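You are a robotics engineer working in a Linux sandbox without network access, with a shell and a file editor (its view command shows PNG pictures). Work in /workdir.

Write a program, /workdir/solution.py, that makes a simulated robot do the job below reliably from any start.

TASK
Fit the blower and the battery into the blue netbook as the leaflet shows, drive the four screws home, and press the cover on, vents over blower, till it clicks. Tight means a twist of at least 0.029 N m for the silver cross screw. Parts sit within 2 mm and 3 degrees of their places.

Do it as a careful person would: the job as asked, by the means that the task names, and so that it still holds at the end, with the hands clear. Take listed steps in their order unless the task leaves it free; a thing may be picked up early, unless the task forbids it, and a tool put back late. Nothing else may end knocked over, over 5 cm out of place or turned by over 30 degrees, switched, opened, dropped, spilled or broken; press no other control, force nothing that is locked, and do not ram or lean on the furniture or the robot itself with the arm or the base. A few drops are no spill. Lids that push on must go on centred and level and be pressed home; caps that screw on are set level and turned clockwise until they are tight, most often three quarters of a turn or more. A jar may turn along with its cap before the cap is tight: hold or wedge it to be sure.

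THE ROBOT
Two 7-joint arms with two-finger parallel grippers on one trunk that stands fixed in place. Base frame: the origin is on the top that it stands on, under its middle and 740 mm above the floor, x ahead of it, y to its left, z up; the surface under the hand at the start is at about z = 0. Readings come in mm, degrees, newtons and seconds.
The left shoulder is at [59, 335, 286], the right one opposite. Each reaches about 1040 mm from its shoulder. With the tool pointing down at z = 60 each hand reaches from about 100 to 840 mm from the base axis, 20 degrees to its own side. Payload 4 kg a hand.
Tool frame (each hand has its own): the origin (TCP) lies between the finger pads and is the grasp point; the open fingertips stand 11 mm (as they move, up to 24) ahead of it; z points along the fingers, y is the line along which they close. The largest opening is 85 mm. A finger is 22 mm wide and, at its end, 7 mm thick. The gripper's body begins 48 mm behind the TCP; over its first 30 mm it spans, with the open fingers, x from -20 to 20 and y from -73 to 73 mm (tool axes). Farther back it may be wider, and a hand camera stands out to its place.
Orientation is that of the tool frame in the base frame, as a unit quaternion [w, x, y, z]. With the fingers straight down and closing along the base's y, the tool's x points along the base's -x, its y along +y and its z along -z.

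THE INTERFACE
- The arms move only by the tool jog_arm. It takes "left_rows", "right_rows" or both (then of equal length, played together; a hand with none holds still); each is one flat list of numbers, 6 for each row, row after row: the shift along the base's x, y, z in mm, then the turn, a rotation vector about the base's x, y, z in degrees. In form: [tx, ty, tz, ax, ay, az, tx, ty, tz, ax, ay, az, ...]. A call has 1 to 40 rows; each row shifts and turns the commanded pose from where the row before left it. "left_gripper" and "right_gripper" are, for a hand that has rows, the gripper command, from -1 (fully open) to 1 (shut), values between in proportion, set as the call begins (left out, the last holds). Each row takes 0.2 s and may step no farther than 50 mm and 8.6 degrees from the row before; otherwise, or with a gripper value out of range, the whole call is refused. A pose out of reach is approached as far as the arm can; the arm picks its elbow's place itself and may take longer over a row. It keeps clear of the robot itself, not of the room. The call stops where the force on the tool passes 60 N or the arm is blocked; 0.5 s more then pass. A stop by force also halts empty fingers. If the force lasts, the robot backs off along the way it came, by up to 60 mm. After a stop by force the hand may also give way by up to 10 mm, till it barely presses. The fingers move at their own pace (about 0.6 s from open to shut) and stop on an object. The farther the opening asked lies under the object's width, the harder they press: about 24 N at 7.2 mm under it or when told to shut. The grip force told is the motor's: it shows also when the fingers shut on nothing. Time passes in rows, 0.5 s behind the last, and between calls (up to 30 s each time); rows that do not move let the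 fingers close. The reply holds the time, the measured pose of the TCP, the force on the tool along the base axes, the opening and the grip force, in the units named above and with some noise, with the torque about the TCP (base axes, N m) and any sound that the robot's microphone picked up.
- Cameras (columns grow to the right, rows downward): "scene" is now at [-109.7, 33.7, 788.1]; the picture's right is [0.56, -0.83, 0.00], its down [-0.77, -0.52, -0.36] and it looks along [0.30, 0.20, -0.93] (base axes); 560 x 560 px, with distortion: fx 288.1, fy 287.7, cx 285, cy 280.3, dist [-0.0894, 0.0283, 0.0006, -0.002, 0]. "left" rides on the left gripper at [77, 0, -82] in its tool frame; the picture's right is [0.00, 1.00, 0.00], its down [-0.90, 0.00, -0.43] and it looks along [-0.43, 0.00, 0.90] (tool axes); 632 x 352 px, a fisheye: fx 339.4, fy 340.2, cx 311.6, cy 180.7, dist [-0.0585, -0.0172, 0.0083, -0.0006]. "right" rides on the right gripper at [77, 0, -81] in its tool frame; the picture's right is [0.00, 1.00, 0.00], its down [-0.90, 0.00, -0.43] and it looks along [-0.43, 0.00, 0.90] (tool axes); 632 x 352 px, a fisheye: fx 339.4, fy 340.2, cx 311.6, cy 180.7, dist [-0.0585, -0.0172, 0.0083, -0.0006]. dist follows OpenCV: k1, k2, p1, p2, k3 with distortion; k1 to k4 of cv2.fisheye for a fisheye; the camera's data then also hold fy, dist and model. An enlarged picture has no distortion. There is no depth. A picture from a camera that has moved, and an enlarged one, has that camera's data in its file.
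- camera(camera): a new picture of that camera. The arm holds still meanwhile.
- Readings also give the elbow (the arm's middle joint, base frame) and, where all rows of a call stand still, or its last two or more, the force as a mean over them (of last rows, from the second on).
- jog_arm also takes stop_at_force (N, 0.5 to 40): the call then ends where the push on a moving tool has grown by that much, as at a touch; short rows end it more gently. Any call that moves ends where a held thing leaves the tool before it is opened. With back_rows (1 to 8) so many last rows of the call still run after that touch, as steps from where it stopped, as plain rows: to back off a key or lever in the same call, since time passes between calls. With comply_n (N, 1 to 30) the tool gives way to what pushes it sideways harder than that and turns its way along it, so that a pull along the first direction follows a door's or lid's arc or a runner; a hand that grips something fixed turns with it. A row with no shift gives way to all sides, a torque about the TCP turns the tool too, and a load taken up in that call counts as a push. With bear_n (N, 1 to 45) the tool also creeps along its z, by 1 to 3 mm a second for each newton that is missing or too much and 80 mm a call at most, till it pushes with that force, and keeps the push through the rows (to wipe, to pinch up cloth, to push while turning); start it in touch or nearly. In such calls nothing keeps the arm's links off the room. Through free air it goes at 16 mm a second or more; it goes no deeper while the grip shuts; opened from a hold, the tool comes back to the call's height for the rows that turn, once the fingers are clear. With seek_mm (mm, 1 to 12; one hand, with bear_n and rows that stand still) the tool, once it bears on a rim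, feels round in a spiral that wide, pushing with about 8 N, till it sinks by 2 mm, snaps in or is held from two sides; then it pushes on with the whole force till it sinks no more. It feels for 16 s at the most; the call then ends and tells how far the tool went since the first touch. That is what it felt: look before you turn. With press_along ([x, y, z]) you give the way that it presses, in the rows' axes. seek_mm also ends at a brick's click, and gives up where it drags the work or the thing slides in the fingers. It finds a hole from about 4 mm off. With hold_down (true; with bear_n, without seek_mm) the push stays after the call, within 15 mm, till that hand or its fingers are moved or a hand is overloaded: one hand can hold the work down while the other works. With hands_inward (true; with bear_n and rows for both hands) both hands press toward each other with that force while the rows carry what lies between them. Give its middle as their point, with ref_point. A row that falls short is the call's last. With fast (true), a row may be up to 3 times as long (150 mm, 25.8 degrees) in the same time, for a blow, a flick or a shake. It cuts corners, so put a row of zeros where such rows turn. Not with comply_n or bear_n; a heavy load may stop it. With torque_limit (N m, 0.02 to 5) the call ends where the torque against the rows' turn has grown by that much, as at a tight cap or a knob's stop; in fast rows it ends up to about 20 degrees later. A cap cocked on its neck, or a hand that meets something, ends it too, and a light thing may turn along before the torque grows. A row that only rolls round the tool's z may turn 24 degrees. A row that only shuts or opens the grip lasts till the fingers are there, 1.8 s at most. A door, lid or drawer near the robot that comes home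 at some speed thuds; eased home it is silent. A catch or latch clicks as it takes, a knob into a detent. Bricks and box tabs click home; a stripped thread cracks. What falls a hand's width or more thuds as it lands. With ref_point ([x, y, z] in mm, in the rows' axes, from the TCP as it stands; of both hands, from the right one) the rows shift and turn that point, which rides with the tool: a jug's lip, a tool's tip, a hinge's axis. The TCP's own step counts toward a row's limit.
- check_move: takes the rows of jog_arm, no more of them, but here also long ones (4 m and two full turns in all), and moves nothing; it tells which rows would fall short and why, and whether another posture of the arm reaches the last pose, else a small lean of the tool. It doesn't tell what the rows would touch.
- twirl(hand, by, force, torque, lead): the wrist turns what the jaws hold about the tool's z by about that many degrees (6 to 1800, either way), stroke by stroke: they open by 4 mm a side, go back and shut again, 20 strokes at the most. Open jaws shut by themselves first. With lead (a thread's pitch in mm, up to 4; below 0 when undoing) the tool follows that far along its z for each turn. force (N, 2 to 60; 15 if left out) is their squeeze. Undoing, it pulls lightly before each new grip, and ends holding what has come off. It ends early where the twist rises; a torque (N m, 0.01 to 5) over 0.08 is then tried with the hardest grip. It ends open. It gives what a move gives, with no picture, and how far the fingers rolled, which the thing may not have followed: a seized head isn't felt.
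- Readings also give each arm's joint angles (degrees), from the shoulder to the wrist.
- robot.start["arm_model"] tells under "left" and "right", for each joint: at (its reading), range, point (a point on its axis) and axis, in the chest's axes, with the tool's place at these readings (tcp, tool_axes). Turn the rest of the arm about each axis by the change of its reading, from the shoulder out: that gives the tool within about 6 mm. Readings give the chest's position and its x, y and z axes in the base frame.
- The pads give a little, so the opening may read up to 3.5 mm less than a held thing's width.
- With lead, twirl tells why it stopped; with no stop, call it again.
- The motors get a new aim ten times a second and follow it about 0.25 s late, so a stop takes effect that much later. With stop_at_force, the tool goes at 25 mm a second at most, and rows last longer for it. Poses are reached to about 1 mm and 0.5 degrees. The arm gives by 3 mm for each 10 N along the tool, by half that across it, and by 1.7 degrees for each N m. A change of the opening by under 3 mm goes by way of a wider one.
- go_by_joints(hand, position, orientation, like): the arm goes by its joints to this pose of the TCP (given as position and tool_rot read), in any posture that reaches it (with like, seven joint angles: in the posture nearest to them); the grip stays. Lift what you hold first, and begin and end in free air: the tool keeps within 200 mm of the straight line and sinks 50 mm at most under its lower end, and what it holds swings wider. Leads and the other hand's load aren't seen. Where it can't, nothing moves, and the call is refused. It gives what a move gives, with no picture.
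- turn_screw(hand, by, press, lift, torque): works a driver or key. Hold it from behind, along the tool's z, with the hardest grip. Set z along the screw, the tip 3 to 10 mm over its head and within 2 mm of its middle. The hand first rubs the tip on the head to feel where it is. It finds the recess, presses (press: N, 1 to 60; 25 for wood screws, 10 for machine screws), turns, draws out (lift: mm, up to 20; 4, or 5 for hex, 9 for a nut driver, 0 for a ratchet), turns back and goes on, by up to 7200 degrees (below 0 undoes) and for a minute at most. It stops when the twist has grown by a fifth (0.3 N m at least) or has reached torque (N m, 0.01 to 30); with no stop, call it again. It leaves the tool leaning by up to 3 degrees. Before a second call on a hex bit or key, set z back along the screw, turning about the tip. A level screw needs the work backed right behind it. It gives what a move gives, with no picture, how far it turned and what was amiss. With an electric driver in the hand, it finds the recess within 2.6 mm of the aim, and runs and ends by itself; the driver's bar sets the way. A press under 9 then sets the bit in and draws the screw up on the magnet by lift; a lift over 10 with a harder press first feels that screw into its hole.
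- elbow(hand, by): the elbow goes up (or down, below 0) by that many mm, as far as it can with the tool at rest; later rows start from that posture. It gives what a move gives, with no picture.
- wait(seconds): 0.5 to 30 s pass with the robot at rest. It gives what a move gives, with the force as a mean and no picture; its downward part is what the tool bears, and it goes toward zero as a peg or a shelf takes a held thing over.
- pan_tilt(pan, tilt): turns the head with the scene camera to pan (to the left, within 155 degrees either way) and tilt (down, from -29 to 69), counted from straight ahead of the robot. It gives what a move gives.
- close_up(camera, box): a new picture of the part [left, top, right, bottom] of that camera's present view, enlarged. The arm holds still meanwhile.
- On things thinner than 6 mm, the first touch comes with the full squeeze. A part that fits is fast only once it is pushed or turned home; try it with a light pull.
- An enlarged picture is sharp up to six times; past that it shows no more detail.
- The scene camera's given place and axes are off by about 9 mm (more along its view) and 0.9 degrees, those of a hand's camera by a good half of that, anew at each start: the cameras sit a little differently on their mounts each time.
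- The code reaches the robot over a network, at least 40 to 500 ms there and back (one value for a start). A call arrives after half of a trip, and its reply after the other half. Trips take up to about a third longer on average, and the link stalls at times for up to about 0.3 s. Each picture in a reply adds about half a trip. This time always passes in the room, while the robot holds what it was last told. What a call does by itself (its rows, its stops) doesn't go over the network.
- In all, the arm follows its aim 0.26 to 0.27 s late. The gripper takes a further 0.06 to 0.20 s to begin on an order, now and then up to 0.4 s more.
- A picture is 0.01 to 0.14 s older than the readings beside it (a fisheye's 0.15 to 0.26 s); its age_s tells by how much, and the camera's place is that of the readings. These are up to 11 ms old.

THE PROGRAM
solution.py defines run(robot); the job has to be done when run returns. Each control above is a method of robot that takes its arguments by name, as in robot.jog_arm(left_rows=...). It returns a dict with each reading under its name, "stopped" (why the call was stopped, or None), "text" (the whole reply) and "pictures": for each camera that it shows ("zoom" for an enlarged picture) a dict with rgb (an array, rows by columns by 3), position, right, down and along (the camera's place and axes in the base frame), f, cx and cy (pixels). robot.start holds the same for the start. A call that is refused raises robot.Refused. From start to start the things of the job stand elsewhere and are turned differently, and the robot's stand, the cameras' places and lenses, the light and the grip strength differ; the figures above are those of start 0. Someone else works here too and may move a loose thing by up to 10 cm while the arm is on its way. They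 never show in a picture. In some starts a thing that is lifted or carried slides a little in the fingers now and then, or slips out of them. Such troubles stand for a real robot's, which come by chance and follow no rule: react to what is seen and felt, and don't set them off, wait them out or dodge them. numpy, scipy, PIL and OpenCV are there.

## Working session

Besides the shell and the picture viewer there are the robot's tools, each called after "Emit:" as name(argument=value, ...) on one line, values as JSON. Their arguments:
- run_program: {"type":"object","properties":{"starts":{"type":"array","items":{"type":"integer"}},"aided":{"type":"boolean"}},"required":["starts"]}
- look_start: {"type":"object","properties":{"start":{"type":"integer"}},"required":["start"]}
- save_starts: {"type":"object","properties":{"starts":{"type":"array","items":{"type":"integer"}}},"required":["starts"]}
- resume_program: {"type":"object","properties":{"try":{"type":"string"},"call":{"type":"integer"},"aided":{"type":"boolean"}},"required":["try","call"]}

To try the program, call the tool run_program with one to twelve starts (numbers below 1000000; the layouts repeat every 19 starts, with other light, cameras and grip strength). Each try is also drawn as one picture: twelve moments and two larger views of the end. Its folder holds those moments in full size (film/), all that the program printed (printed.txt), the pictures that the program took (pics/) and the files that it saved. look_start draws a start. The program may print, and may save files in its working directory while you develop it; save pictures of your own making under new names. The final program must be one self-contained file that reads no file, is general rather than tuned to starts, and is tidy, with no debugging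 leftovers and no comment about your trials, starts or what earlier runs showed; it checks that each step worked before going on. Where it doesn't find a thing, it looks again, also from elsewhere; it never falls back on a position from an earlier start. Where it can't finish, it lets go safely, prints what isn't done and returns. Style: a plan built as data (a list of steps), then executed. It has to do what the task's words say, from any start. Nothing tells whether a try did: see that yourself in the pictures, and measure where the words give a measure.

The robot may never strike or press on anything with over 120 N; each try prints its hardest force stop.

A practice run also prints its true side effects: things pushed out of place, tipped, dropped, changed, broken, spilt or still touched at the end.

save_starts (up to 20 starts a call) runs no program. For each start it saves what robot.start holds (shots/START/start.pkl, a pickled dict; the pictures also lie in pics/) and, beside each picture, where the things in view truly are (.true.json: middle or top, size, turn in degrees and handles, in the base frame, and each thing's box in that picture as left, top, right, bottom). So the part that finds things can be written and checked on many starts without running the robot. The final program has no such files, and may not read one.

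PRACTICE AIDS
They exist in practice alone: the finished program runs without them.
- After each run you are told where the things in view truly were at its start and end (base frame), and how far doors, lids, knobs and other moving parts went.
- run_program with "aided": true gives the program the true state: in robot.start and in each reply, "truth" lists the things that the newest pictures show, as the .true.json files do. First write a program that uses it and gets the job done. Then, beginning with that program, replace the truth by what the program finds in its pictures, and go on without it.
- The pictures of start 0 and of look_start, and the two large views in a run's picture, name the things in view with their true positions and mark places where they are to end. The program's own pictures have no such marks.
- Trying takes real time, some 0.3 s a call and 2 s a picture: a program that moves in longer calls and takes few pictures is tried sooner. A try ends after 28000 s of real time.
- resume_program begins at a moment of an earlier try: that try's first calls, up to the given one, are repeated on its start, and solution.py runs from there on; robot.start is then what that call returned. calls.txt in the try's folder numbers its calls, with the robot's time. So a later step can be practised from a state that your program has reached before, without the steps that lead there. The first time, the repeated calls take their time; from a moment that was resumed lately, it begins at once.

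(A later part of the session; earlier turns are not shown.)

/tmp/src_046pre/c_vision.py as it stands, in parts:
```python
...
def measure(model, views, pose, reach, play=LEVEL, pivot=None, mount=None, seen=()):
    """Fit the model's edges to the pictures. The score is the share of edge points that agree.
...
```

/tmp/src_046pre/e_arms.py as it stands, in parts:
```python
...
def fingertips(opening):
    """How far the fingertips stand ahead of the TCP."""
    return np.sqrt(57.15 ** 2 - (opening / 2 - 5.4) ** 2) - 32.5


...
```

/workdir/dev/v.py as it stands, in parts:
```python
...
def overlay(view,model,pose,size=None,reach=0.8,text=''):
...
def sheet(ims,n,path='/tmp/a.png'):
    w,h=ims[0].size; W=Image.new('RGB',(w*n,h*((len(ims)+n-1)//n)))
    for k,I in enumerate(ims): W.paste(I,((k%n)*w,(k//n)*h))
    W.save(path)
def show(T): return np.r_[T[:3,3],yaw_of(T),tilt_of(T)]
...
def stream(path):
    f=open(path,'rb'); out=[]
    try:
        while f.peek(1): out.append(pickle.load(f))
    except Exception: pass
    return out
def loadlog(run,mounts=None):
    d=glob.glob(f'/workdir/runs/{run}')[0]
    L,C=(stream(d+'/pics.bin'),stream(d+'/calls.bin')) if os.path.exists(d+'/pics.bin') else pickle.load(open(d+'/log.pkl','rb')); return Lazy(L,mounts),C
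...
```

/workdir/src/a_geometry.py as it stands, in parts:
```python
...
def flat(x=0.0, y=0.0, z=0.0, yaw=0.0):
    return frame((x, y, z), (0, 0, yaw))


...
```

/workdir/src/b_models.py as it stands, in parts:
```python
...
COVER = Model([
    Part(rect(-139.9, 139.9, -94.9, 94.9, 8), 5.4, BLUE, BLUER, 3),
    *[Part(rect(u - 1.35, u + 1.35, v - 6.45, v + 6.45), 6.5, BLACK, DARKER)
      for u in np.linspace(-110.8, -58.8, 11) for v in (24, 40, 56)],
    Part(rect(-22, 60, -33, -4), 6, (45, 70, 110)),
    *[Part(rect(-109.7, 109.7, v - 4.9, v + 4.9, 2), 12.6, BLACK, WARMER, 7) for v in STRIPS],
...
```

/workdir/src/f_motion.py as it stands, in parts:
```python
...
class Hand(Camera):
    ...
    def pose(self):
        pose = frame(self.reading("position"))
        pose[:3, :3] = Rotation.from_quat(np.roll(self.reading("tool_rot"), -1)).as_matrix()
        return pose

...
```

```bash
cd /workdir/runs; for s in 120 121 123 124 125 126 127 128 129; do echo "=== $s"; sed -n '/lay the cover on/,$p' 046_start$s/trace.txt | grep -v "best_grasp\|screw_heads\|search \|fit_lying\|measure \|lower_fingers\|END" | cut -c1-200; done
```

```text
=== 120
[926 p162 t1783] STEP 25 lay the cover on | screws [] {0: 22.4, 1: 22.2, 2: 22.4, 3: 22.5}
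[929 p163 t1787]   sits blower -> True
[936 p164 t1802]   jog {'left_gripper': 0.43661971830985913} [142.0, 660.6, 247.2, 179.7, 155.0] j3,7 [-2.0, -131.0] open 24.2 [-0.6, -0.4, -0.4] [0.02, 0.0, 0.02] 
[943 p165 t1812]   jog {'left_gripper': 1.0} [85.1, 733.3, 34.1, -165.2, 170.4] j3,7 [4.0, -96.0] open 10.1 [1.1, 0.4, 2.8] [-0.01, 0.04, 0.05] 
[943 p165 t1812]   hold cover [0.1, -73.6, 31.7, -179.9, 179.8] -> None
[944 p165 t1813]   take cover -> True
[951 p166 t1824]   hold cover [0.6, -73.4, 31.6, -179.9, 179.8] -> None
[953 p166 t1830]   feel [253.0, 301.7, 19.0, -89.5, 0.0] 12 -> 1.02
[954 p166 t1831]    !! jog_arm heard: snap
[954 p166 t1831]   jog {'bear_n': 8, 'press_along': [0, 0, -1]} [253.8, 301.9, 18.7, -89.4, 0.2] j3,7 [0.0, -97.0] open 10.1 [1.8, 4.3, 6.9] [0.07, -0.05, 0.05] 
[956 p166 t1833]   jog {'left_gripper': 0.5516431924882629} [327.2, 302.1, 50.2, 90.6, 179.8] j3,7 [0.0, -97.0] open 18.8 [0.1, -0.9, -0.2] [0.01, 0.01, 0.01] 
[961 p167 t1839]   sits cover -> True
[961 p167 t1839] STEP 26 take the hands away | screws [] {0: 22.4, 1: 22.2, 2: 22.4, 3: 22.5}
=== 121
[806 p133 t1567] STEP 13 lay the cover on | screws [('ST', 197.0, -365.8, 0.0), ('ST', 197.5, -387.0, 0.0)] {0: 22.4, 1: 22.3, 2: 22.4, 3: 22.6}
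[811 p134 t1575]   sits blower -> True
[816 p135 t1583]   jog {'left_gripper': 0.43661971830985913} [135.1, 685.3, 260.0, -75.1, 170.1] j3,7 [2.0, 159.0] open 24.0 [-0.1, 0.2, -0.4] [0.01, 0.03, -0.02] 
[823 p136 t1597]   jog {'left_gripper': 1.0} [86.5, 669.7, 47.5, 57.7, 179.8] j3,7 [1.0, 29.0] open 9.8 [-0.9, -0.5, -0.3] [-0.06, -0.02, 0.04] 
[823 p136 t1597]   hold cover [-0.4, 73.7, 31.8, -0.0, 179.8] -> None
[824 p136 t1598]   take cover -> True
[831 p137 t1608]   hold cover [-1.1, 73.6, 32.5, 0.2, 179.8] -> None
[833 p137 t1615]   feel [282.8, 300.3, 19.0, -90.1, 0.0] 12 -> 1.63
[834 p137 t1616]    !! jog_arm heard: snap
[834 p137 t1616]   jog {'bear_n': 8, 'press_along': [0, 0, -1]} [283.9, 300.0, 18.4, -90.0, 0.1] j3,7 [-1.0, 83.0] open 9.8 [1.0, -0.1, 6.5] [0.05, -0.04, 0.14] 
[836 p137 t1618]   jog {'left_gripper': 0.5586854460093897} [357.4, 299.2, 50.9, -89.9, 179.7] j3,7 [-1.0, 83.0] open 18.3 [-0.9, -0.7, -0.1] [0.02, 0.02, 0.0] 
[840 p138 t1623]   sits cover -> True
[840 p138 t1623] STEP 14 take the hands away | screws [('ST', 197.0, -365.8, 0.0), ('ST', 197.5, -387.0, 0.0)] {0: 22.4, 1: 22.3, 2: 22.4, 3: 22.6}
=== 123
[868 p152 t1853] STEP 17 lay the cover on | screws [] {0: 22.0, 1: 22.8, 2: 22.1, 3: 22.4}
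[871 p153 t1858]   sits blower -> True
[894 p159 t1910]   jog {'left_gripper': 0.43661971830985913} [309.0, 373.7, 247.6, 75.2, 155.1] j3,7 [3.0, -111.0] open 24.0 [0.6, 0.9, 0.0] [0.0, -0.01, 0.0] 
[901 p160 t1928]   jog {'left_gripper': 1.0} [364.7, 465.6, 42.2, -33.3, 173.7] j3,7 [-0.0, 49.0] open 10.2 [-0.3, -0.4, -0.4] [0.0, 0.02, -0.01] 
[901 p160 t1928]   hold cover [-0.6, 73.3, 31.6, 0.1, 179.9] -> None
[902 p160 t1929]   take cover -> True
[907 p161 t1948]   hold cover [-1.1, 73.4, 31.8, 0.1, 179.9] -> None
[909 p161 t1955]   feel [283.8, 1.3, 19.0, -90.1, 0.0] 12 -> 1.41
[910 p161 t1957]   jog {'bear_n': 8, 'press_along': [0, 0, -1]} [283.9, 1.5, 20.4, -90.0, 0.3] j3,7 [-1.0, 41.0] open 10.2 [-2.2, 1.4, 8.2] [0.21, 0.07, 0.02] 
[912 p161 t1960]   jog {'bear_n': 14, 'press_along': [0, 0, -1]} [284.0, 1.4, 20.3, -90.0, 0.2] j3,7 [-1.0, 41.0] open 10.2 [-2.8, 3.5, 12.9] [0.17, 0.05, 0.05] 
[914 p161 t1963]   jog {'bear_n': 22, 'press_along': [0, 0, -1]} [284.3, 1.1, 20.1, -89.9, 0.2] j3,7 [-2.0, 41.0] open 10.2 [-4.3, 3.4, 20.9] [0.14, 0.09, 0.01] 
[916 p161 t1966]   jog {'left_gripper': 0.5492957746478874} [357.9, 0.1, 51.8, -89.8, 179.8] j3,7 [-2.0, 41.0] open 19.8 [-0.6, 0.5, 0.5] [-0.01, 0.0, -0.01] 
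[920 p162 t1971]   sits cover -> False
[920 p162 t1971] TROUBLE Trouble("the cover doesn't sit in its place") at check_seated < lay_cover
[920 p162 t1971] STEP 18 raise the hand clear and empty it | screws [] {0: 22.0, 1: 22.8, 2: 22.1, 3: 22.4}
[920 p162 t1971] STEP 19 lay the cover on | screws [] {0: 22.0, 1: 22.8, 2: 22.1, 3: 22.4}
[923 p163 t1975]   sits cover -> False
[923 p163 t1975]   free_place cover -> [320.9, 405.1, 14.3, -33.4, 6.2]
[927 p164 t1981]   jog {'left_gripper': 0.43661971830985913} [300.4, 64.6, 264.2, -104.9, 169.9] j3,7 [-3.0, 70.0] open 24.7 [0.1, -0.2, -0.6] [0.0, 0.02, 0.03] 
[935 p165 t1993]   jog {'left_gripper': 1.0} [357.8, 4.5, 52.9, -89.8, 179.1] j3,7 [-0.0, 41.0] open 9.8 [-0.7, -0.7, 0.0] [-0.1, -0.05, -0.09] 
[935 p165 t1993]   hold cover [-0.4, 74.1, 31.8, -0.0, 179.8] -> None
[936 p165 t1994]   take cover -> True
[941 p166 t2014]   hold cover [0.0, 73.6, 32.7, -0.1, 179.6] -> None
[943 p166 t2020]   feel [320.9, 405.1, 14.3, -33.4, 6.2] 8 -> 0.12
[944 p166 t2022]   jog {'left_gripper': 0.5586854460093897} [364.7, 466.3, 43.2, -33.5, 174.0] j3,7 [-0.0, 50.0] open 18.5 [0.6, 0.1, -0.8] [-0.01, 0.04, -0.02] 
[949 p167 t2028]   sits blower -> True
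[954 p168 t2039]   jog {'left_gripper': 0.43661971830985913} [259.5, 405.8, 258.2, -0.1, 170.2] j3,7 [-0.0, 30.0] open 24.2 [0.4, 0.3, 0.1] [0.02, 0.01, -0.02] 
[962 p169 t2052]   jog {'left_gripper': 1.0} [368.4, 462.3, 44.2, -33.4, 173.5] j3,7 [1.0, 45.0] open 10.1 [0.8, 0.1, -0.5] [0.06, -0.01, 0.01] 
[962 p169 t2052]   hold cover [-0.6, 73.3, 31.7, 0.2, 179.9] -> None
[963 p169 t2054]   take cover -> True
[970 p170 t2075]   hold cover [-2.1, 73.6, 32.0, 0.0, 179.4] -> None
[972 p170 t2082]   feel [284.1, 1.4, 19.0, -90.1, 0.0] 12 -> 0.94
[973 p170 t2084]   jog {'bear_n': 8, 'press_along': [0, 0, -1]} [284.1, 0.8, 20.0, -89.9, 0.1] j3,7 [-1.0, 40.0] open 10.1 [-1.3, 0.5, 8.2] [0.18, 0.06, 0.03] 
[975 p170 t2087]   jog {'bear_n': 14, 'press_along': [0, 0, -1]} [284.2, 0.4, 19.7, -89.9, 0.2] j3,7 [-1.0, 40.0] open 10.1 [-3.2, 4.4, 14.0] [0.14, 0.07, 0.07] 
[977 p170 t2090]    !! jog_arm heard: snap
[977 p170 t2090]   jog {'bear_n': 22, 'press_along': [0, 0, -1]} [284.4, -2.2, 17.4, -90.0, 0.4] j3,7 [-1.0, 40.0] open 10.1 [-3.9, -0.4, 18.1] [-0.09, 0.1, -0.05] 
[979 p170 t2093]   jog {'left_gripper': 0.5516431924882629} [357.8, -4.3, 50.0, -90.0, 179.5] j3,7 [-1.0, 40.0] open 19.7 [-0.4, -0.1, 0.5] [-0.02, 0.01, 0.0] 
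[983 p171 t2099]   sits cover -> True
[983 p171 t2099] STEP 20 take the hands away | screws [] {0: 22.0, 1: 22.8, 2: 22.1, 3: 22.4}
=== 124
[841 p142 t1641] STEP 17 lay the cover on | screws [] {0: 22.5, 1: 22.3, 2: 22.3, 3: 22.9}
[844 p143 t1646]   sits blower -> True
[865 p149 t1691]   jog {'left_gripper': 0.43661971830985913} [273.9, 542.7, 261.2, -75.1, 169.9] j3,7 [2.0, 132.0] open 23.7 [0.7, -0.5, -0.2] [0.01, 0.0, 0.01] 
[871 p150 t1704]   jog {'left_gripper': 1.0} [304.7, 414.5, 55.6, 13.3, 172.8] j3,7 [-2.0, 32.0] open 10.2 [-0.6, 0.9, -0.5] [-0.01, -0.04, -0.05] 
[871 p150 t1704]   hold cover [-0.1, -73.6, 31.4, -179.9, 179.9] -> None
[872 p150 t1705]   take cover -> True
[878 p151 t1718]   hold cover [0.2, -73.8, 31.4, -179.9, 179.8] -> None
[880 p151 t1724]   feel [284.5, 202.7, 19.0, -90.5, 0.0] 12 -> 1.14
[881 p151 t1726]    !! jog_arm heard: snap
[881 p151 t1726]   jog {'bear_n': 8, 'press_along': [0, 0, -1]} [285.1, 203.1, 18.5, -90.4, 0.2] j3,7 [1.0, -111.0] open 10.2 [2.0, 1.3, 7.7] [0.07, -0.01, 0.11] 
[883 p151 t1728]   jog {'left_gripper': 0.5492957746478874} [358.8, 202.5, 50.3, 89.7, 179.7] j3,7 [1.0, -111.0] open 19.0 [0.3, -0.7, 0.2] [-0.01, 0.04, 0.02] 
[887 p152 t1734]   sits cover -> True
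[887 p152 t1734] STEP 18 take the hands away | screws [] {0: 22.5, 1: 22.3, 2: 22.3, 3: 22.9}
=== 125
[835 p148 t1505] STEP 19 lay the cover on | screws [] {0: 22.1, 1: 22.4, 2: 22.6, 3: 22.6}
[839 p149 t1511]   sits blower -> True
[847 p150 t1526]   jog {'left_gripper': 0.43661971830985913} [219.6, 573.7, 260.2, -0.2, 170.0] j3,7 [8.0, 72.0] open 24.1 [-0.3, 0.1, -0.8] [-0.01, 0.0, -0.01] 
[853 p151 t1535]   jog {'left_gripper': 1.0} [212.8, 593.8, 47.7, -105.5, 179.9] j3,7 [-19.0, 138.0] open 10.1 [-0.2, 0.2, 0.9] [-0.02, -0.01, 0.03] 
[853 p151 t1535]   hold cover [0.2, -73.4, 31.8, -180.0, 179.9] -> None
[854 p151 t1537]   take cover -> True
[861 p152 t1582]   hold cover [-0.0, -73.5, 33.2, 179.9, 179.3] -> None
[863 p152 t1588]   feel [253.6, 202.5, 19.0, -89.7, 0.0] 12 -> 1.05
[864 p152 t1589]    !! jog_arm heard: snap
[864 p152 t1589]   jog {'bear_n': 8, 'press_along': [0, 0, -1]} [254.0, 202.4, 19.1, -89.7, 0.2] j3,7 [0.0, -114.0] open 10.1 [-0.8, 0.0, 7.9] [0.08, 0.06, -0.04] 
[866 p152 t1592]   jog {'left_gripper': 0.5516431924882629} [327.9, 202.7, 51.2, 90.2, 179.3] j3,7 [0.0, -114.0] open 19.5 [-0.4, 0.2, -0.4] [0.03, -0.05, 0.02] 
[870 p153 t1596]   sits cover -> True
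[870 p153 t1596] STEP 20 take the hands away | screws [] {0: 22.1, 1: 22.4, 2: 22.6, 3: 22.6}
=== 126
[945 p153 t1925] STEP 17 lay the cover on | screws [] {0: 22.4, 1: 22.3, 2: 22.4, 3: 22.0}
[949 p154 t1931]   sits blower -> True
[970 p160 t1981]   jog {'left_gripper': 0.43661971830985913} [244.5, 610.8, 260.0, -75.0, 170.1] j3,7 [2.0, 141.0] open 24.8 [0.0, -0.7, -1.1] [-0.04, -0.02, 0.01] 
[978 p161 t2002]   jog {'left_gripper': 1.0} [297.1, 606.8, 49.1, 142.4, 170.0] j3,7 [1.0, -64.0] open 9.7 [-0.5, 0.2, 0.1] [0.0, 0.0, -0.03] 
[978 p161 t2002]   hold cover [1.3, -66.5, 33.2, 0.1, 170.0] -> None
[979 p161 t2004]   take cover -> True
[988 p162 t2029]   feel [286.2, 202.6, 19.0, -90.2, 0.0] 12 -> 2.07
[989 p162 t2031]    !! jog_arm heard: snap
[989 p162 t2031]   jog {'bear_n': 8, 'press_along': [0, 0, -1]} [286.6, 202.1, 19.6, -90.1, 0.2] j3,7 [2.0, 25.0] open 9.7 [-0.9, -0.3, 6.1] [0.01, -0.06, -0.06] 
[991 p162 t2034]    !! jog_arm heard: pop
[991 p162 t2034]   jog {'left_gripper': 0.5610328638497653} [220.2, 197.6, 52.7, -90.1, 169.8] j3,7 [2.0, 25.0] open 18.1 [0.4, 0.4, -0.2] [-0.01, -0.01, 0.01] 
[995 p163 t2040]   sits cover -> True
[995 p163 t2040] STEP 18 press the cover till it clicks | screws [] {0: 22.4, 1: 22.3, 2: 22.4, 3: 22.0}
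[996 p163 t2042]   jog {'left_gripper': 1.0} [255.5, 255.2, 263.8, -60.2, 170.0] j3,7 [1.0, 55.0] open 0.0 [-0.3, 0.1, 0.1] [-0.01, -0.03, 0.0] 
[998 p163 t2052]    !! jog_arm heard: snap
[998 p163 t2052]   jog {'stop_at_force': 4} [288.2, 206.6, 51.1, -119.9, 169.8] j3,7 [-2.0, 132.0] open 0.0 [-0.3, -0.3, 1.3] [0.01, 0.01, 0.02] stopped in row 19 (left hand): the force on the tool ch
[999 p163 t2053] STEP 19 take the hands away | screws [] {0: 22.4, 1: 22.3, 2: 22.4, 3: 22.0}
=== 127
[804 p140 t1568] STEP 13 lay the cover on | screws [] {0: 22.3, 1: 22.5, 2: 22.4, 3: 22.3}
[808 p141 t1574]   sits blower -> True
[813 p142 t1583]   jog {'right_gripper': 0.43661971830985913} [266.5, 297.0, 247.7, -15.1, 154.9] j3,7 [0.0, -96.0] open 23.9 [0.3, -0.5, -0.2] [-0.01, 0.0, 0.0] 
[819 p143 t1592]   jog {'right_gripper': 1.0} [270.0, 347.0, 47.6, 26.9, 179.9] j3,7 [0.0, -46.0] open 9.7 [0.4, 0.6, 0.7] [-0.01, 0.02, 0.0] 
[819 p143 t1592]   hold cover [-0.0, 66.2, 31.6, 180.0, 179.9] -> None
[820 p143 t1593]   take cover -> True
[825 p144 t1602]   hold cover [0.3, 66.0, 32.0, -180.0, 179.6] -> None
[827 p144 t1608]    !! jog_arm heard: snap
[827 p144 t1608]   feel [235.3, -49.3, 19.0, -90.2, 0.0] 12 -> 0.79
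[828 p144 t1609]   jog {'right_gripper': 0.5610328638497653} [169.3, -49.6, 51.3, 89.8, 179.6] j3,7 [-1.0, 18.0] open 18.4 [-0.5, 0.6, -0.1] [-0.01, 0.01, -0.01] 
[832 p145 t1614]   sits cover -> True
[832 p145 t1614] STEP 14 take the hands away | screws [] {0: 22.3, 1: 22.5, 2: 22.4, 3: 22.3}
=== 128
[754 p128 t1758] STEP 13 lay the cover on | screws [] {0: 22.3, 1: 22.6, 2: 22.3, 3: 22.6}
[758 p129 t1765]   sits blower -> True
[780 p135 t1820]   jog {'left_gripper': 0.43661971830985913} [194.7, 630.8, 260.4, -45.0, 170.0] j3,7 [1.0, 123.0] open 24.5 [-0.2, 0.0, -0.1] [0.0, -0.02, -0.02] 
[786 p136 t1834]   jog {'left_gripper': 1.0} [210.2, 652.1, 47.6, 23.5, 179.8] j3,7 [0.0, 42.0] open 10.1 [0.1, -0.1, -0.6] [-0.05, 0.0, 0.0] 
[786 p136 t1834]   hold cover [0.2, 74.2, 31.8, -0.0, 179.8] -> None
[787 p136 t1835]   take cover -> True
[794 p137 t1851]   hold cover [0.7, 73.9, 32.9, 0.0, 179.7] -> None
[796 p137 t1859]   feel [285.3, 201.0, 19.0, -90.0, 0.0] 12 -> 0.66
[797 p137 t1861]    !! jog_arm heard: snap
[797 p137 t1861]   jog {'bear_n': 8, 'press_along': [0, 0, -1]} [284.9, 200.6, 18.6, -90.0, 0.4] j3,7 [-1.0, 66.0] open 10.1 [-1.3, 1.6, 7.7] [-0.14, 0.02, 0.01] 
[799 p137 t1864]   jog {'left_gripper': 0.5516431924882629} [358.9, 201.3, 51.0, -90.2, 179.7] j3,7 [-1.0, 66.0] open 19.4 [-0.5, 0.3, 0.1] [0.01, 0.03, -0.01] 
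[803 p138 t1871]   sits cover -> True
[803 p138 t1871] STEP 14 take the hands away | screws [] {0: 22.3, 1: 22.6, 2: 22.3, 3: 22.6}
=== 129
[1079 p178 t1951] STEP 19 lay the cover on | screws [('ST', 144.8, -233.0, 0.0), ('ST', 146.0, -281.5, 0.0), ('ST', 145.0, -212.2, 0.0)] {0: 22.5, 1: 22.7, 2: 22.2, 3: 23.0}
[1083 p179 t1956]   sits blower -> True
[1092 p180 t1973]   jog {'left_gripper': 0.43661971830985913} [135.8, 754.7, 247.7, 149.9, 155.1] j3,7 [3.0, -100.0] open 23.6 [0.2, 0.0, 0.1] [0.01, -0.03, -0.03] 
[1098 p181 t1982]   jog {'left_gripper': 1.0} [128.6, 702.9, 46.5, -154.1, 173.5] j3,7 [0.0, -108.0] open 10.1 [-0.1, -0.2, 0.9] [0.02, -0.02, -0.01] 
[1098 p181 t1982]   hold cover [-0.1, 73.5, 31.5, -0.1, 179.9] -> None
[1099 p181 t1983]   take cover -> True
[1105 p182 t2000]   hold cover [1.0, 73.7, 32.3, -0.3, 179.9] -> None
[1107 p182 t2006]   feel [255.9, 451.7, 19.0, -90.0, 0.0] 12 -> 1.09
[1108 p182 t2008]    !! jog_arm heard: snap
[1108 p182 t2008]   jog {'bear_n': 8, 'press_along': [0, 0, -1]} [255.9, 452.0, 19.2, -89.8, 0.0] j3,7 [-0.0, 114.0] open 10.1 [-0.4, -0.6, 6.9] [0.31, 0.08, 0.05] 
[1110 p182 t2010]    !! jog_arm heard: pop
[1110 p182 t2010]   jog {'left_gripper': 0.5516431924882629} [329.7, 452.9, 51.2, -90.1, 179.7] j3,7 [-0.0, 114.0] open 19.4 [-0.1, -0.2, -0.3] [-0.03, 0.01, 0.01] 
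[1114 p183 t2015]   sits cover -> True
[1114 p183 t2015] STEP 20 press the cover till it clicks | screws [('ST', 144.8, -233.0, 0.0), ('ST', 146.0, -281.5, 0.0), ('ST', 145.0, -212.2, 0.0)] {0: 22.5, 1: 22.7, 2: 22.2, 3: 23.0}
[1115 p183 t2017]   jog {'left_gripper': 1.0} [196.5, 467.2, 263.5, -15.0, 169.8] j3,7 [1.0, 81.0] open 0.0 [-0.1, -0.5, 0.2] [0.0, 0.0, -0.01] 
[1117 p183 t2025]    !! jog_arm heard: snap
[1117 p183 t2025]   jog {'stop_at_force': 4} [256.3, 456.8, 51.0, -89.6, 170.1] j3,7 [-4.0, 146.0] open 0.0 [0.5, -0.4, 0.8] [0.03, -0.01, 0.0] stopped in row 18 (left hand): the force on the tool cha
[1118 p183 t2026] STEP 21 take the hands away | screws [('ST', 144.8, -233.0, 0.0), ('ST', 146.0, -281.5, 0.0), ('ST', 145.0, -212.2, 0.0)] {0: 22.5, 1: 22.7, 2: 22.2, 3: 23.0}
```

```bash
cd /workdir/runs; ls 046_start126; cat 046_start126/printed.txt | head; tail -22 046_start126/calls.txt | cut -c1-260; cd ../dev; python3 - <<'E'
from v import *
for r,a,b in (('046_start126',986,1001),('046_start129',1105,1119),('046_start124',878,884)):
    C=stream(f'/workdir/runs/{r}/calls.bin')
    for c in C[a:b]:
        d=c[2]
        if 'left_position' in d: print(c[0],{k:v for k,v in c[1].items() if k not in('left_rows','like','orientation','hand')},d['t'],d['left_position'],d['left_contact_force'],d['left_torque'],d['left_opening'],[l for l in d['text'].splitlines() if 'heard' in l])
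    print()
E
```

```text
calls.bin
calls.txt
film
film.png
pics
pics.bin
printed.txt
solution.py
states.bin
trace.txt
All steps are done.
982 2014.3 s go_by_joints
983 2017.3 s go_by_joints
984 2020.6 s go_by_joints
985 2021.9 s wait
986 2022.3 s close_up
987 2024.0 s go_by_joints
988 2028.9 s jog_arm
989 2030.8 s jog_arm
990 2032.0 s go_by_joints
991 2033.9 s jog_arm
992 2035.3 s go_by_joints
993 2038.2 s go_by_joints
994 2039.6 s wait
995 2040.0 s close_up
996 2042.0 s jog_arm
997 2046.9 s go_by_joints
998 2051.5 s jog_arm
999 2053.1 s go_by_joints
1000 2054.5 s go_by_joints
1001 2056.9 s go_by_joints
1002 2059.4 s go_by_joints
1003 2061.8 s go_by_joints
go_by_joints {'position': array([219.81, 198.21,  64.1 ])} 2024.0 [219.6, 198.3, 64.5] [-0.3, -0.1, -1.1] [-0.03, 0.07, -0.03] 9.7 []
jog_arm {'stop_at_force': 3} 2028.9 [220.3, 197.8, 54.0] [0.3, 0.6, 0.5] [-0.02, -0.1, 0.0] 9.7 []
jog_arm {'bear_n': 8, 'press_along': [0, 0, -1]} 2030.8 [220.2, 197.6, 52.7] [-0.9, -0.3, 6.1] [0.01, -0.06, -0.06] 9.7 ['heard: snap']
go_by_joints {'position': array([220.2, 197.6,  52.7])} 2032.0 [220.2, 197.6, 52.7] [1.3, -0.2, -0.4] [0.0, -0.12, 0.06] 9.7 []
jog_arm {'left_gripper': 0.5610328638497653} 2033.9 [220.2, 197.6, 52.7] [0.4, 0.4, -0.2] [-0.01, -0.01, 0.01] 18.1 ['heard: pop']
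go_by_joints {'position': array([220.2, 197.6,  82.7])} 2035.3 [220.7, 197.7, 82.4] [-0.1, -0.1, 0.2] [-0.02, -0.03, 0.03] 18.1 []
go_by_joints {'position': array([255.47, 255.22, 263.94])} 2038.2 [255.4, 255.3, 264.1] [0.6, 0.0, 0.4] [-0.01, -0.01, 0.0] 18.1 []
wait {'seconds': 0.5} 2039.6 [255.5, 255.2, 263.8] [-0.1, -1.2, -0.2] [0.0, 0.0, 0.02] 18.1 []
jog_arm {'left_gripper': 1.0} 2042.0 [255.5, 255.2, 263.8] [-0.3, 0.1, 0.1] [-0.01, -0.03, 0.0] 0.0 []
go_by_joints {'position': array([288.28, 206.66,  66.51])} 2046.9 [288.0, 207.0, 66.4] [-0.6, -0.8, -0.1] [0.01, -0.02, -0.02] 0.0 []
jog_arm {'stop_at_force': 4} 2051.5 [288.2, 206.6, 51.1] [-0.3, -0.3, 1.3] [0.01, 0.01, 0.02] 0.0 ['heard: snap']
go_by_joints {'position': array([288.2, 206.6,  81.1])} 2053.1 [288.5, 206.3, 81.0] [0.1, 0.7, -1.3] [-0.03, 0.0, -0.04] 0.0 []
go_by_joints {'position': array([289.85, 207.81, 105.76])} 2054.5 [290.1, 207.2, 105.9] [0.7, -0.7, 0.1] [-0.02, 0.02, -0.02] 0.0 []
go_by_joints {'position': array([523.36, 197.2 , 346.38])} 2056.9 [524.1, 197.3, 346.8] [-0.4, 0.0, -0.8] [0.0, 0.0, 0.0] 0.0 []

go_by_joints {'position': array([329.65, 452.41,  63.13])} 2001.6 [329.2, 452.2, 63.1] [-0.2, 0.6, -0.9] [0.01, -0.11, 0.02] 10.1 []
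jog_arm {'stop_at_force': 3} 2006.5 [329.5, 452.5, 52.2] [-0.3, -0.1, 0.9] [0.01, -0.04, -0.01] 10.1 []
jog_arm {'bear_n': 8, 'press_along': [0, 0, -1]} 2008.1 [329.7, 452.9, 51.3] [-0.4, -0.6, 6.9] [0.31, 0.08, 0.05] 10.1 ['heard: snap']
go_by_joints {'position': array([329.7, 452.9,  51.3])} 2009.0 [329.8, 452.9, 51.3] [-0.9, 0.5, 0.9] [-0.32, 0.0, -0.08] 10.1 []
jog_arm {'left_gripper': 0.5516431924882629} 2010.1 [329.7, 452.9, 51.2] [-0.1, -0.2, -0.3] [-0.03, 0.01, 0.01] 19.4 ['heard: pop']
go_by_joints {'position': array([329.7, 452.9,  81.2])} 2011.3 [329.1, 452.9, 81.8] [0.4, 0.2, -0.2] [0.01, 0.0, -0.02] 19.4 []
go_by_joints {'position': array([196.5 , 467.29, 263.54])} 2014.1 [196.4, 467.2, 263.3] [-0.5, 0.6, -0.8] [0.02, -0.07, 0.03] 19.4 []
wait {'seconds': 0.5} 2015.2 [196.5, 467.2, 263.5] [-0.1, 0.3, -0.3] [-0.02, 0.0, 0.03] 19.4 []
jog_arm {'left_gripper': 1.0} 2017.0 [196.5, 467.2, 263.5] [-0.1, -0.5, 0.2] [0.0, 0.0, -0.01] 0.0 []
go_by_joints {'position': array([256.16, 456.75,  66.33])} 2021.1 [256.3, 456.8, 66.6] [0.1, 0.0, -0.3] [0.0, -0.01, 0.01] 0.0 []
jog_arm {'stop_at_force': 4} 2025.2 [256.3, 456.8, 51.0] [0.5, -0.4, 0.8] [0.03, -0.01, 0.0] 0.0 ['heard: snap']
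go_by_joints {'position': array([256.3, 456.8,  81. ])} 2026.3 [256.2, 456.6, 81.2] [0.0, -0.3, -0.4] [0.02, 0.04, 0.05] 0.0 []
go_by_joints {'position': array([255.55, 457.71, 105.81])} 2027.5 [255.8, 457.9, 106.5] [1.7, 0.4, 0.8] [-0.04, 0.06, 0.01] 0.0 []

go_by_joints {'position': array([358.33, 202.04,  62.48])} 1719.3 [358.4, 201.9, 62.5] [-1.0, 0.2, -1.1] [0.04, -0.11, -0.03] 10.2 []
jog_arm {'stop_at_force': 3} 1724.2 [358.2, 202.3, 51.5] [0.2, -0.1, 0.7] [0.01, 0.08, 0.0] 10.2 []
jog_arm {'bear_n': 8, 'press_along': [0, 0, -1]} 1726.0 [358.8, 202.5, 50.3] [2.0, 1.3, 7.7] [0.07, -0.01, 0.11] 10.2 ['heard: snap']
go_by_joints {'position': array([358.8, 202.5,  50.3])} 1727.0 [358.8, 202.5, 50.3] [0.1, 0.0, 0.1] [0.23, 0.01, 0.06] 10.2 []
jog_arm {'left_gripper': 0.5492957746478874} 1728.2 [358.8, 202.5, 50.3] [0.3, -0.7, 0.2] [-0.01, 0.04, 0.02] 19.0 []
go_by_joints {'position': array([358.8, 202.5,  80.3])} 1729.5 [358.9, 202.8, 80.7] [0.4, 0.4, 0.0] [0.02, 0.01, 0.01] 19.0 []
```

```bash
cd /workdir; cat src/c_vision.py; sed -n '/lay the cover on/,$p' runs/046_start123/trace.txt | grep "measure\|fit_lying\|search\|hold cover" | cut -c1-160
```

```text
# ---------------------------------------------------------------- pictures

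class View:
    """An enlarged picture. `mount` is the shared correction of its camera's given place and axes."""

    def __init__(self, picture, carrier, mount):
        self.rgb = picture["rgb"].astype(np.float32)
        self.f, self.centre = picture["f"], np.array([picture["cx"], picture["cy"]])
        self.carrier, self.mount, self.aim = carrier, mount, np.eye(4)
        self.aim[:3, :3] = carrier[:3, :3].T @ axes_of(picture)
        self.clear = (self.rgb.sum(-1) > 0).astype(np.uint8)
        self.clear[:2] = self.clear[-2:] = self.clear[:, :2] = self.clear[:, -2:] = 0

    @property
    def camera(self):
        return self.carrier @ frame(self.mount[:3], self.mount[3:]) @ self.aim

    def pixels(self, points):
        local = apply(inverse(self.camera), points)
        return self.centre + self.f * local[..., :2] / np.maximum(local[..., 2:], 1e-3)

    def ground(self, pixels, height):
        """Where the rays through these pixels meet the level plane at `height`."""
        camera, offsets = self.camera, (np.asarray(pixels, float) - self.centre) / self.f
        rays = offsets @ camera[:3, :2].T + camera[:3, 2]
        return camera[:3, 3] + rays * (height - camera[2, 3]) / np.minimum(rays[..., 2:], -0.05)

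    def sample(self, points):
        """The colours at a grid of points, and where they are not hidden."""
        pixels = np.clip(self.pixels(points), -9, 9999).astype(np.float32)
        return (cv2.remap(self.rgb, pixels, None, cv2.INTER_LINEAR),
                cv2.remap(self.clear, pixels, None, cv2.INTER_NEAREST) > 0)

    def hide(self, points):
        """Mark the convex body with these corners as part of the robot."""
        ahead = apply(inverse(self.camera), points)[:, 2] > 5
        if ahead.sum() > 2:
            hull = cv2.convexHull(np.clip(self.pixels(points[ahead]), -2e4, 2e4).astype(np.int32))
            cv2.fillConvexPoly(self.clear, hull, 0)


def axes_of(picture):
    left, _, right = np.linalg.svd(np.stack([picture["right"], picture["down"], picture["along"]], 1))
    return left @ right


def by_camera(views):
    return [list(own) for _, own in itertools.groupby(views, lambda view: id(view.mount))]


class Chart:
    """Pictures laid flat on a level plane. Columns run along x, rows along y.

    Where pictures overlap the sharpest counts, but the first picture's camera goes before others.
    """

    def __init__(self, views, low, high, height, scale):
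        self.low, self.scale = np.array(low[:2], float), scale
        xs, ys = (np.arange(low[i], high[i], scale) for i in (0, 1))
        self.rgb = np.zeros((len(ys), len(xs), 3), np.float32)
        self.views, self.height, self.source = views, height, np.full(self.rgb.shape[:2], -1)
        sharpness = np.zeros(self.rgb.shape[:2], np.float32)
        for index, view in enumerate(views):
            reach = view.ground(corners(*[(0, len(view.rgb))] * 2), height)[:, :2]
            (c0, r0), (c1, r1) = np.maximum(self.cell([reach.min(0), reach.max(0)]), 0).astype(int)
            grid = np.stack(np.broadcast_arrays(xs[c0:c1], ys[r0:r1, None], height), -1)
            if not grid.size:
                continue
            detail = view.f / length(grid - view.camera[:3, 3])
            sharp, view.rgb = view.rgb, cv2.GaussianBlur(view.rgb, (0, 0), max(0.3, 0.4 * scale * detail.mean()))
            colours, clear = view.sample(grid)
            view.rgb = sharp
            detail += 100 * (view.mount is views[0].mount)
            better = clear & (detail > sharpness[r0:r1, c0:c1])
            self.rgb[r0:r1, c0:c1][better] = colours[better]
            sharpness[r0:r1, c0:c1][better] = detail[better]
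            self.source[r0:r1, c0:c1][better] = index
        self.seen = sharpness > 0

    def cell(self, points):
        return (np.asarray(points, float)[..., :2] - self.low) / self.scale

    def place(self, cells):
        return self.low + np.asarray(cells, float) * self.scale

    def at(self, mask, points):
        column, row = np.moveaxis(np.clip(self.cell(points), 0, np.array(mask.shape[::-1]) - 1).astype(int), -1, 0)
        return mask[row, column]

    def filled(self, outline):
        hull = cv2.convexHull(np.round(self.cell(outline)).astype(np.int32))
        return cv2.fillConvexPoly(np.zeros(self.seen.shape, np.uint8), hull, 1) > 0

    def shadow(self, blocks):
        """The part of the chart in which these boxes show."""
        mask = np.zeros_like(self.seen)
        for index in np.unique(self.source[self.seen]):
            view, part = self.views[index], self.source == index
            for block in blocks:
                mask |= part & self.filled(view.ground(view.pixels(block.corners()), self.height))
        return mask


def shades(rgb):
    """Brightness and two colour differences; light and colour cast only add to them."""
    red, green, blue = np.moveaxis(np.log(np.asarray(rgb, np.float32) + 10), -1, 0)
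    return np.stack([(red + green + blue) / 3, blue - red, green - (red + blue) / 2], -1)


def peaks(score, spacing, count, least):
    """The highest separate peaks of a picture, as (column, row, value)."""
    score, found = score.copy(), []
    while len(found) < count and score.max() > least:
        row, column = np.unravel_index(score.argmax(), score.shape)
        found.append((column, row, score[row, column]))
        cv2.circle(score, (int(column), int(row)), int(spacing), float(least), -1)
    return found


def likely_poses(model, views, low, high, base, yaws=range(0, 360, 6), cells=32):
    """Level poses, within a rectangle of the table, at which the pictures resemble the model; the best first."""
    scale = model.radius / cells
    margin = (int(model.radius / scale) + 4) * scale
    chart = Chart(views, np.subtract(low, margin), np.add(high, margin + scale), base + model.level, scale)
    if not chart.seen.any():
        return []
    image = shades(chart.rgb)
    image[~chart.seen] = np.median(image[chart.seen], 0)
    image = cv2.GaussianBlur(image - image.mean((0, 1)), (0, 0), 0.8)
    found = []
    for yaw in (0,) if model.round else yaws:
        paint, mask = model.painted(yaw, scale)
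        mask = (mask / mask.sum()).astype(np.float32)
        paint = cv2.GaussianBlur(shades(paint), (0, 0), 0.8)
        paint -= np.einsum("ij,ijk->k", mask, paint)
        power = np.einsum("ij,ijk->", mask, paint ** 2)
        inner = np.s_[len(mask) // 2:-(len(mask) // 2), len(mask) // 2:-(len(mask) // 2)]
        spread = (cv2.filter2D((image ** 2).sum(-1), -1, mask) - (cv2.filter2D(image, -1, mask) ** 2).sum(-1))[inner]
        score = cv2.matchTemplate(image, paint * mask[..., None], cv2.TM_CCORR)
        score /= np.sqrt(power * (np.maximum(spread, 0) + 0.1 * power))
        found += [(value, flat(*(chart.place((column, row)) + margin), base, yaw))
                  for column, row, value in peaks(score, 16, 2, 0.25)]
    best = []
    for _, pose in sorted(found, key=lambda entry: -entry[0]):
        if all(apart(pose, other) > model.radius / 4 or pose[:2, 0] @ other[:2, 0] < 0.9 for other in best):
            best.append(pose)
    return best[:4]


Match = namedtuple("Match", "view shown points pixels across found offsets")
Fit = namedtuple("Fit", "pose score shown")


def match_edges(model, pose, view, reach):
    """For each edge point that shows, the strongest fitting edge within `reach` mm across it."""
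    eye = view.camera[:3, 3]
    points, shown = model.edges(apply(inverse(pose), eye))
    places, normals = apply(pose, points), model.normals @ pose[:3, :3].T
    tangents = np.cross(pose[:3, 2], normals)
    pixel = np.median(length(places - eye)) / view.f
    step = max(pixel * 0.7, reach / 12)
    count = int(np.ceil(max(reach, 2 * pixel) / step))
    offsets = np.arange(-count - 3, count + 4) * step
    lines = places[:, None] + offsets[:, None] * normals[:, None]
    samples = [view.sample(lines + side * step * tangents[:, None]) for side in (-1.5, 0, 1.5)]
    shown &= samples[1][1].all(1)
    colours = sum(sample[0] for sample in samples) / 3
    inward = cv2.filter2D(colours, -1, np.array([[0.5, 1, 0, -1, -0.5]]))[:, 2:-2]
    strength = np.where(model.contrasts.any(1)[:, None], np.sum(inward * model.contrasts[:, None], -1), length(inward))
    strength /= colours.mean((1, 2))[:, None] + 30
    middle, inner = strength[:, 1:-1], offsets[3:-3]
    ridges = (middle >= strength[:, :-2]) & (middle >= strength[:, 2:]) & (middle > 0.07)
    best = np.argmax(ridges * np.minimum(middle, 0.6) * np.exp(-(inner / inner[-1]) ** 2), 1)
    rows = np.arange(len(best))
    a, b, c = (strength[rows, best + i] for i in range(3))
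    offset = inner[best] + step * np.clip(0.5 * (c - a) / np.maximum(2 * b - a - c, 1e-6), -1, 1)
    edge = places + offset[:, None] * normals
    pixels = view.pixels(edge)
    across = unit(view.pixels(edge + tangents) - pixels)[:, ::-1] * (1, -1) * (length(edge - eye) / view.f)[:, None]
    slack = max(0.45, 1.2 * pixel)
    return Match(view, shown, points[shown], pixels[shown], across[shown] * 0.45 / slack,
                 ridges[rows, best][shown], offset[shown] / slack)


LEVEL = (10, 10, 0, 0, 0, 10)
LOOSE = (10, 10, 6, 4, 4, 10)
MOUNT_PLAY = (6, 6, 6, 0.6, 0.6, 0.6)


def measure(model, views, pose, reach, play=LEVEL, pivot=None, mount=None, seen=()):
    """Fit the model's edges to the pictures. The score is the share of edge points that agree.

    `play` is how far the pose may be off along and about the axes of `pivot`. With `mount`, that
    camera's correction is fitted too; `seen` are then the poses that the pictures show one by one.
    """
    pivot = pose if pivot is None else pivot
    rest, play = inverse(pivot) @ pose, np.array(play, float)

    def posed(values):
        if mount is not None:
            mount[:] = values[6:] * MOUNT_PLAY
        return pivot @ frame(values[:3] * play[:3], values[3:6] * play[3:]) @ rest

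    def errors(values):
        trial = posed(values)
        misses = np.concatenate([np.sum((m.view.pixels(apply(trial, m.points)) - m.pixels) * m.across, 1)[m.found]
                                 for m in matches]) / width
        return np.r_[misses / np.sqrt(1 + np.abs(misses)) / (1 + misses ** 2 / 16) ** 0.25, 0.7 * values]

    values = np.zeros(6) if mount is None else np.r_[np.zeros(6), mount / MOUNT_PLAY]
    for reach in np.geomspace(max(reach, 1), 0.8, 5):
        matches = ([match_edges(model, own, view, 1) for own, view in zip(seen, views)]
                   or [match_edges(model, posed(values), view, reach) for view in views])
        seen, width = (), reach / 3
        values = least_squares(errors, values, method="lm", diff_step=None, xtol=1e-4, max_nfev=120).x
    pose = posed(values)
    matches = [match_edges(model, pose, view, 0.8) for view in views]
    agree = np.concatenate([m.found & (np.abs(m.offsets) < 1) for m in matches])
    return Fit(pose, agree.sum() / (len(agree) + 4), np.any([m.shown for m in matches], 0).mean())


def convincing(fit):
    return fit.score > 0.6 and fit.shown > 0.2


def fit_lying(model, views, pose, reach, play=LOOSE):
    """Fit a thing that most likely lies level at the pose's height, but may not."""
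    level = measure(model, views, flat(*pose[:3, 3], yaw_of(pose)), reach)
    if model.round or level.score > 0.93:
        return level
    loose = max((measure(model, views, start, reach, play) for start in (pose, level.pose)), key=lambda fit: fit.score)
    return loose if loose.score > level.score + 0.04 else level


def search(model, views, low, high, base):
    """The best fit of the model within a rectangle of the table, or None. Each camera is asked by itself."""
    fits = []
    for own in by_camera(views):
        for rough in likely_poses(model, own, low, high, base):
            showing = [view for view in own if view.sample(apply(rough, model.points)[None])[1].mean() > 0.1]
            window = rough[:2, 3] + np.outer((-1, 1), (1, 1)) * model.radius / 16
            for pose in likely_poses(model, showing, *window, base, yaw_of(rough) + np.linspace(-4.5, 4.5, 7), 70)[:1]:
                fits.append(fit_lying(model, showing, pose, 2 + model.radius / 25))
                if fits[-1].score > 0.75 and fits[-1].shown > 0.7:
                    return fits[-1]
    return max(filter(convincing, fits), key=lambda fit: fit.score * min(fit.shown, 0.6), default=None)
[871 p153 t1858]   search BLOWER [p152] -> Fit([327.4, 86.6, 10.0, -90.3, 0.0] 0.96 0.95)
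[871 p153 t1858]   measure NETBOOK [p152] -> Fit([283.8, 1.7, 0.0, -90.5, 0.0] 0.95 0.16)
[878 p154 t1873]   search NETBOOK [p153] -> Fit([284.6, -0.0, 3.5, -90.2, 0.5] 0.82 0.87)
[889 p158 t1896]   search NETBOOK [p154] -> Fit([284.6, 0.3, 3.2, -90.2, 0.3] 0.95 0.84)
[889 p158 t1896]   search NETBOOK [p155] -> Fit([284.4, 2.6, 3.1, -90.2, 0.4] 0.95 0.96)
[889 p158 t1896]   search NETBOOK [p156] -> Fit([284.3, 2.5, 3.2, -90.1, 0.3] 0.94 0.94)
[889 p158 t1896]   search NETBOOK [p157] -> Fit([282.4, 2.9, 2.5, -90.3, 0.3] 0.95 0.92)
[889 p158 t1896]   measure NETBOOK [p154 p155 p156 p157] -> Fit([283.8, 1.3, -0.4, -90.1, 0.0] 0.95 0.96)
[893 p159 t1906]   search COVER [p158] -> Fit([313.2, 410.5, 18.9, -32.9, 3.9] 0.68 1.00)
[893 p159 t1906]   search COVER [p158] -> Fit([321.0, 405.0, 15.4, -33.4, 6.6] 0.81 0.98)
[898 p160 t1921]   fit_lying COVER [p158 p159] -> Fit([320.9, 405.1, 14.3, -33.4, 6.2] 0.85 0.98)
[898 p160 t1921]   measure COVER [p159] -> Fit([320.9, 405.1, 14.3, -33.4, 6.2] 0.92 0.46)
[901 p160 t1928]   hold cover [-0.6, 73.3, 31.6, 0.1, 179.9] -> None
[907 p161 t1948]   measure COVER [p160] -> Fit([283.8, 1.3, 48.9, -89.9, 0.2] 0.94 0.25)
[907 p161 t1948]   measure COVER [p160] -> Fit([283.8, 1.3, 48.9, -89.9, 0.2] 0.94 0.25)
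[907 p161 t1948]   hold cover [-1.1, 73.4, 31.8, 0.1, 179.9] -> None
[920 p162 t1971]   search COVER [p161] -> Fit([283.6, 5.8, 20.2, -89.8, 0.0] 0.96 0.97)
[923 p163 t1975]   search COVER [p162] -> Fit([283.5, 5.6, 20.2, -89.8, 0.0] 0.95 0.97)
[926 p164 t1978]   search COVER [p163] -> Fit([283.5, 5.6, 20.2, -89.8, 0.0] 0.95 0.97)
[930 p165 t1985]   fit_lying COVER [p163 p164] -> Fit([283.7, 5.2, 21.2, -89.8, 0.8] 0.99 0.97)
[930 p165 t1985]   measure COVER [p164] -> Fit([283.7, 5.2, 21.2, -89.8, 0.8] 0.98 0.44)
[935 p165 t1993]   hold cover [-0.4, 74.1, 31.8, -0.0, 179.8] -> None
[941 p166 t2014]   measure COVER [p165] -> Fit([320.8, 405.4, 42.9, -33.4, 6.7] 0.94 0.17)
[941 p166 t2014]   measure COVER [p165] -> Fit([320.8, 405.4, 43.0, -33.4, 6.7] 0.94 0.17)
[941 p166 t2014]   hold cover [0.0, 73.6, 32.7, -0.1, 179.6] -> None
[949 p167 t2028]   search BLOWER [p166] -> Fit([327.1, 86.6, 10.0, -89.9, 0.0] 0.98 0.95)
[949 p167 t2028]   measure NETBOOK [p166] -> Fit([284.1, 1.4, 0.0, -90.1, 0.0] 0.95 0.22)
[953 p168 t2036]   search COVER [p167] -> Fit([316.9, 408.2, 18.4, -33.0, 4.0] 0.71 0.98)
[953 p168 t2036]   search COVER [p167] -> Fit([324.6, 403.0, 14.7, -33.5, 6.7] 0.80 0.98)
[958 p169 t2045]   fit_lying COVER [p167 p168] -> Fit([324.5, 402.9, 13.7, -33.6, 6.5] 0.85 0.98)
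[958 p169 t2045]   measure COVER [p168] -> Fit([324.5, 402.9, 13.7, -33.6, 6.5] 0.95 0.46)
[962 p169 t2052]   hold cover [-0.6, 73.3, 31.7, 0.2, 179.9] -> None
[970 p170 t2075]   measure COVER [p169] -> Fit([283.7, 3.0, 48.5, -89.9, 0.7] 0.96 0.24)
[970 p170 t2075]   measure COVER [p169] -> Fit([283.7, 1.7, 48.5, -89.9, 0.7] 0.94 0.24)
[970 p170 t2075]   hold cover [-2.1, 73.6, 32.0, 0.0, 179.4] -> None
[983 p171 t2099]   search COVER [p170] -> Fit([283.8, 1.2, 19.4, -90.0, 0.3] 0.99 0.97)
```

```bash
cd /workdir/dev; cat > w2.py <<'E'
from v import *
V,C=loadlog('046_start123')
ims=[]
for i in (160,169):
    v=V[i]; pose=v.tool@v.held[1]
    pivot=v.tool@flat(z=fingertips(v.opening)-4)
    for du in range(-8,9,2):
        p=pose@flat(du)
        f=measure(COVER,[v],p,2.5,(3,0.3,1.5,3,3,0.7),pivot)
        print(i,du,show(f.pose),round(f.score,3),round(f.shown,2))
    ims.append(overlay(v,COVER,f.pose if 0 else measure(COVER,[v],pose,2.5,(3,0.3,1.5,3,3,0.7),pivot).pose,900))
sheet(ims,2)
for i in range(905,922): 
    c=C[i]; d=c[2]
    if 'left_position' in d: print(i,c[0],d['left_position'],d['left_contact_force'],d['left_opening'],[l for l in d['text'].splitlines() if 'slid' in l or 'heard' in l])
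E
python3 w2.py
```

```text
160 -8 [283.8    5.38  48.88 -89.93   0.17] 0.968 0.24
160 -6 [283.8    5.36  48.88 -89.93   0.17] 0.968 0.24
160 -4 [283.8    5.34  48.87 -89.93   0.18] 0.968 0.24
160 -2 [283.8    5.32  48.87 -89.93   0.18] 0.968 0.24
160 0 [283.79   1.3   48.9  -89.92   0.19] 0.944 0.25
160 2 [283.8   -0.52  48.88 -89.93   0.17] 0.952 0.24
160 4 [283.79  -2.7   48.91 -89.92   0.21] 0.952 0.25
160 6 [283.81  -4.62  48.89 -89.93   0.18] 0.952 0.24
160 8 [283.81  -6.51  48.92 -89.94   0.18] 0.945 0.25
169 -8 [283.73   5.98  48.48 -89.94   0.67] 0.967 0.24
169 -6 [283.73   5.96  48.48 -89.95   0.67] 0.967 0.24
169 -4 [283.73   5.93  48.47 -89.95   0.67] 0.967 0.24
169 -2 [283.73   5.92  48.47 -89.95   0.67] 0.967 0.24
169 0 [283.72   3.01  48.54 -89.95   0.68] 0.96 0.24
169 2 [283.74  -0.09  48.54 -89.95   0.68] 0.952 0.24
169 4 [283.72  -2.29  48.58 -89.93   0.67] 0.944 0.24
169 6 [283.74  -4.19  48.57 -89.94   0.67] 0.951 0.24
169 8 [283.74  -6.13  48.63 -89.95   0.67] 0.944 0.24
905 wait [357.3, 0.4, 80.5] [0.1, 0.0, -0.7] 10.2 []
907 go_by_joints [357.6, 0.0, 62.3] [-0.9, -0.7, -0.9] 10.2 []
908 jog_arm [357.5, 0.3, 51.9] [0.3, -1.4, 0.3] 10.2 []
909 jog_arm [357.5, 0.3, 51.8] [-2.2, 1.4, 8.2] 10.2 []
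910 go_by_joints [357.5, 0.3, 51.9] [-0.5, 0.0, 0.1] 10.2 []
911 jog_arm [357.5, 0.3, 51.8] [-2.8, 3.5, 12.9] 10.2 []
912 go_by_joints [357.6, 0.3, 51.9] [-0.6, 0.3, -0.4] 10.2 []
913 jog_arm [357.8, 0.2, 51.7] [-4.3, 3.4, 20.9] 10.2 []
914 go_by_joints [357.8, 0.1, 51.8] [-0.8, -1.2, 1.2] 10.2 []
915 jog_arm [357.9, 0.1, 51.8] [-0.6, 0.5, 0.5] 19.8 []
916 go_by_joints [357.8, 0.2, 82.2] [0.9, -0.1, 0.0] 19.8 []
917 go_by_joints [300.1, 60.9, 264.5] [-0.1, -0.6, -0.6] 19.8 []
918 wait [300.4, 60.7, 264.1] [-0.2, -0.5, 0.3] 19.8 []
920 go_by_joints [300.4, 64.8, 264.3] [-0.9, 0.0, 0.9] 19.8 []
921 wait [300.4, 64.6, 264.2] [0.2, -0.1, 0.2] 19.8 []
```

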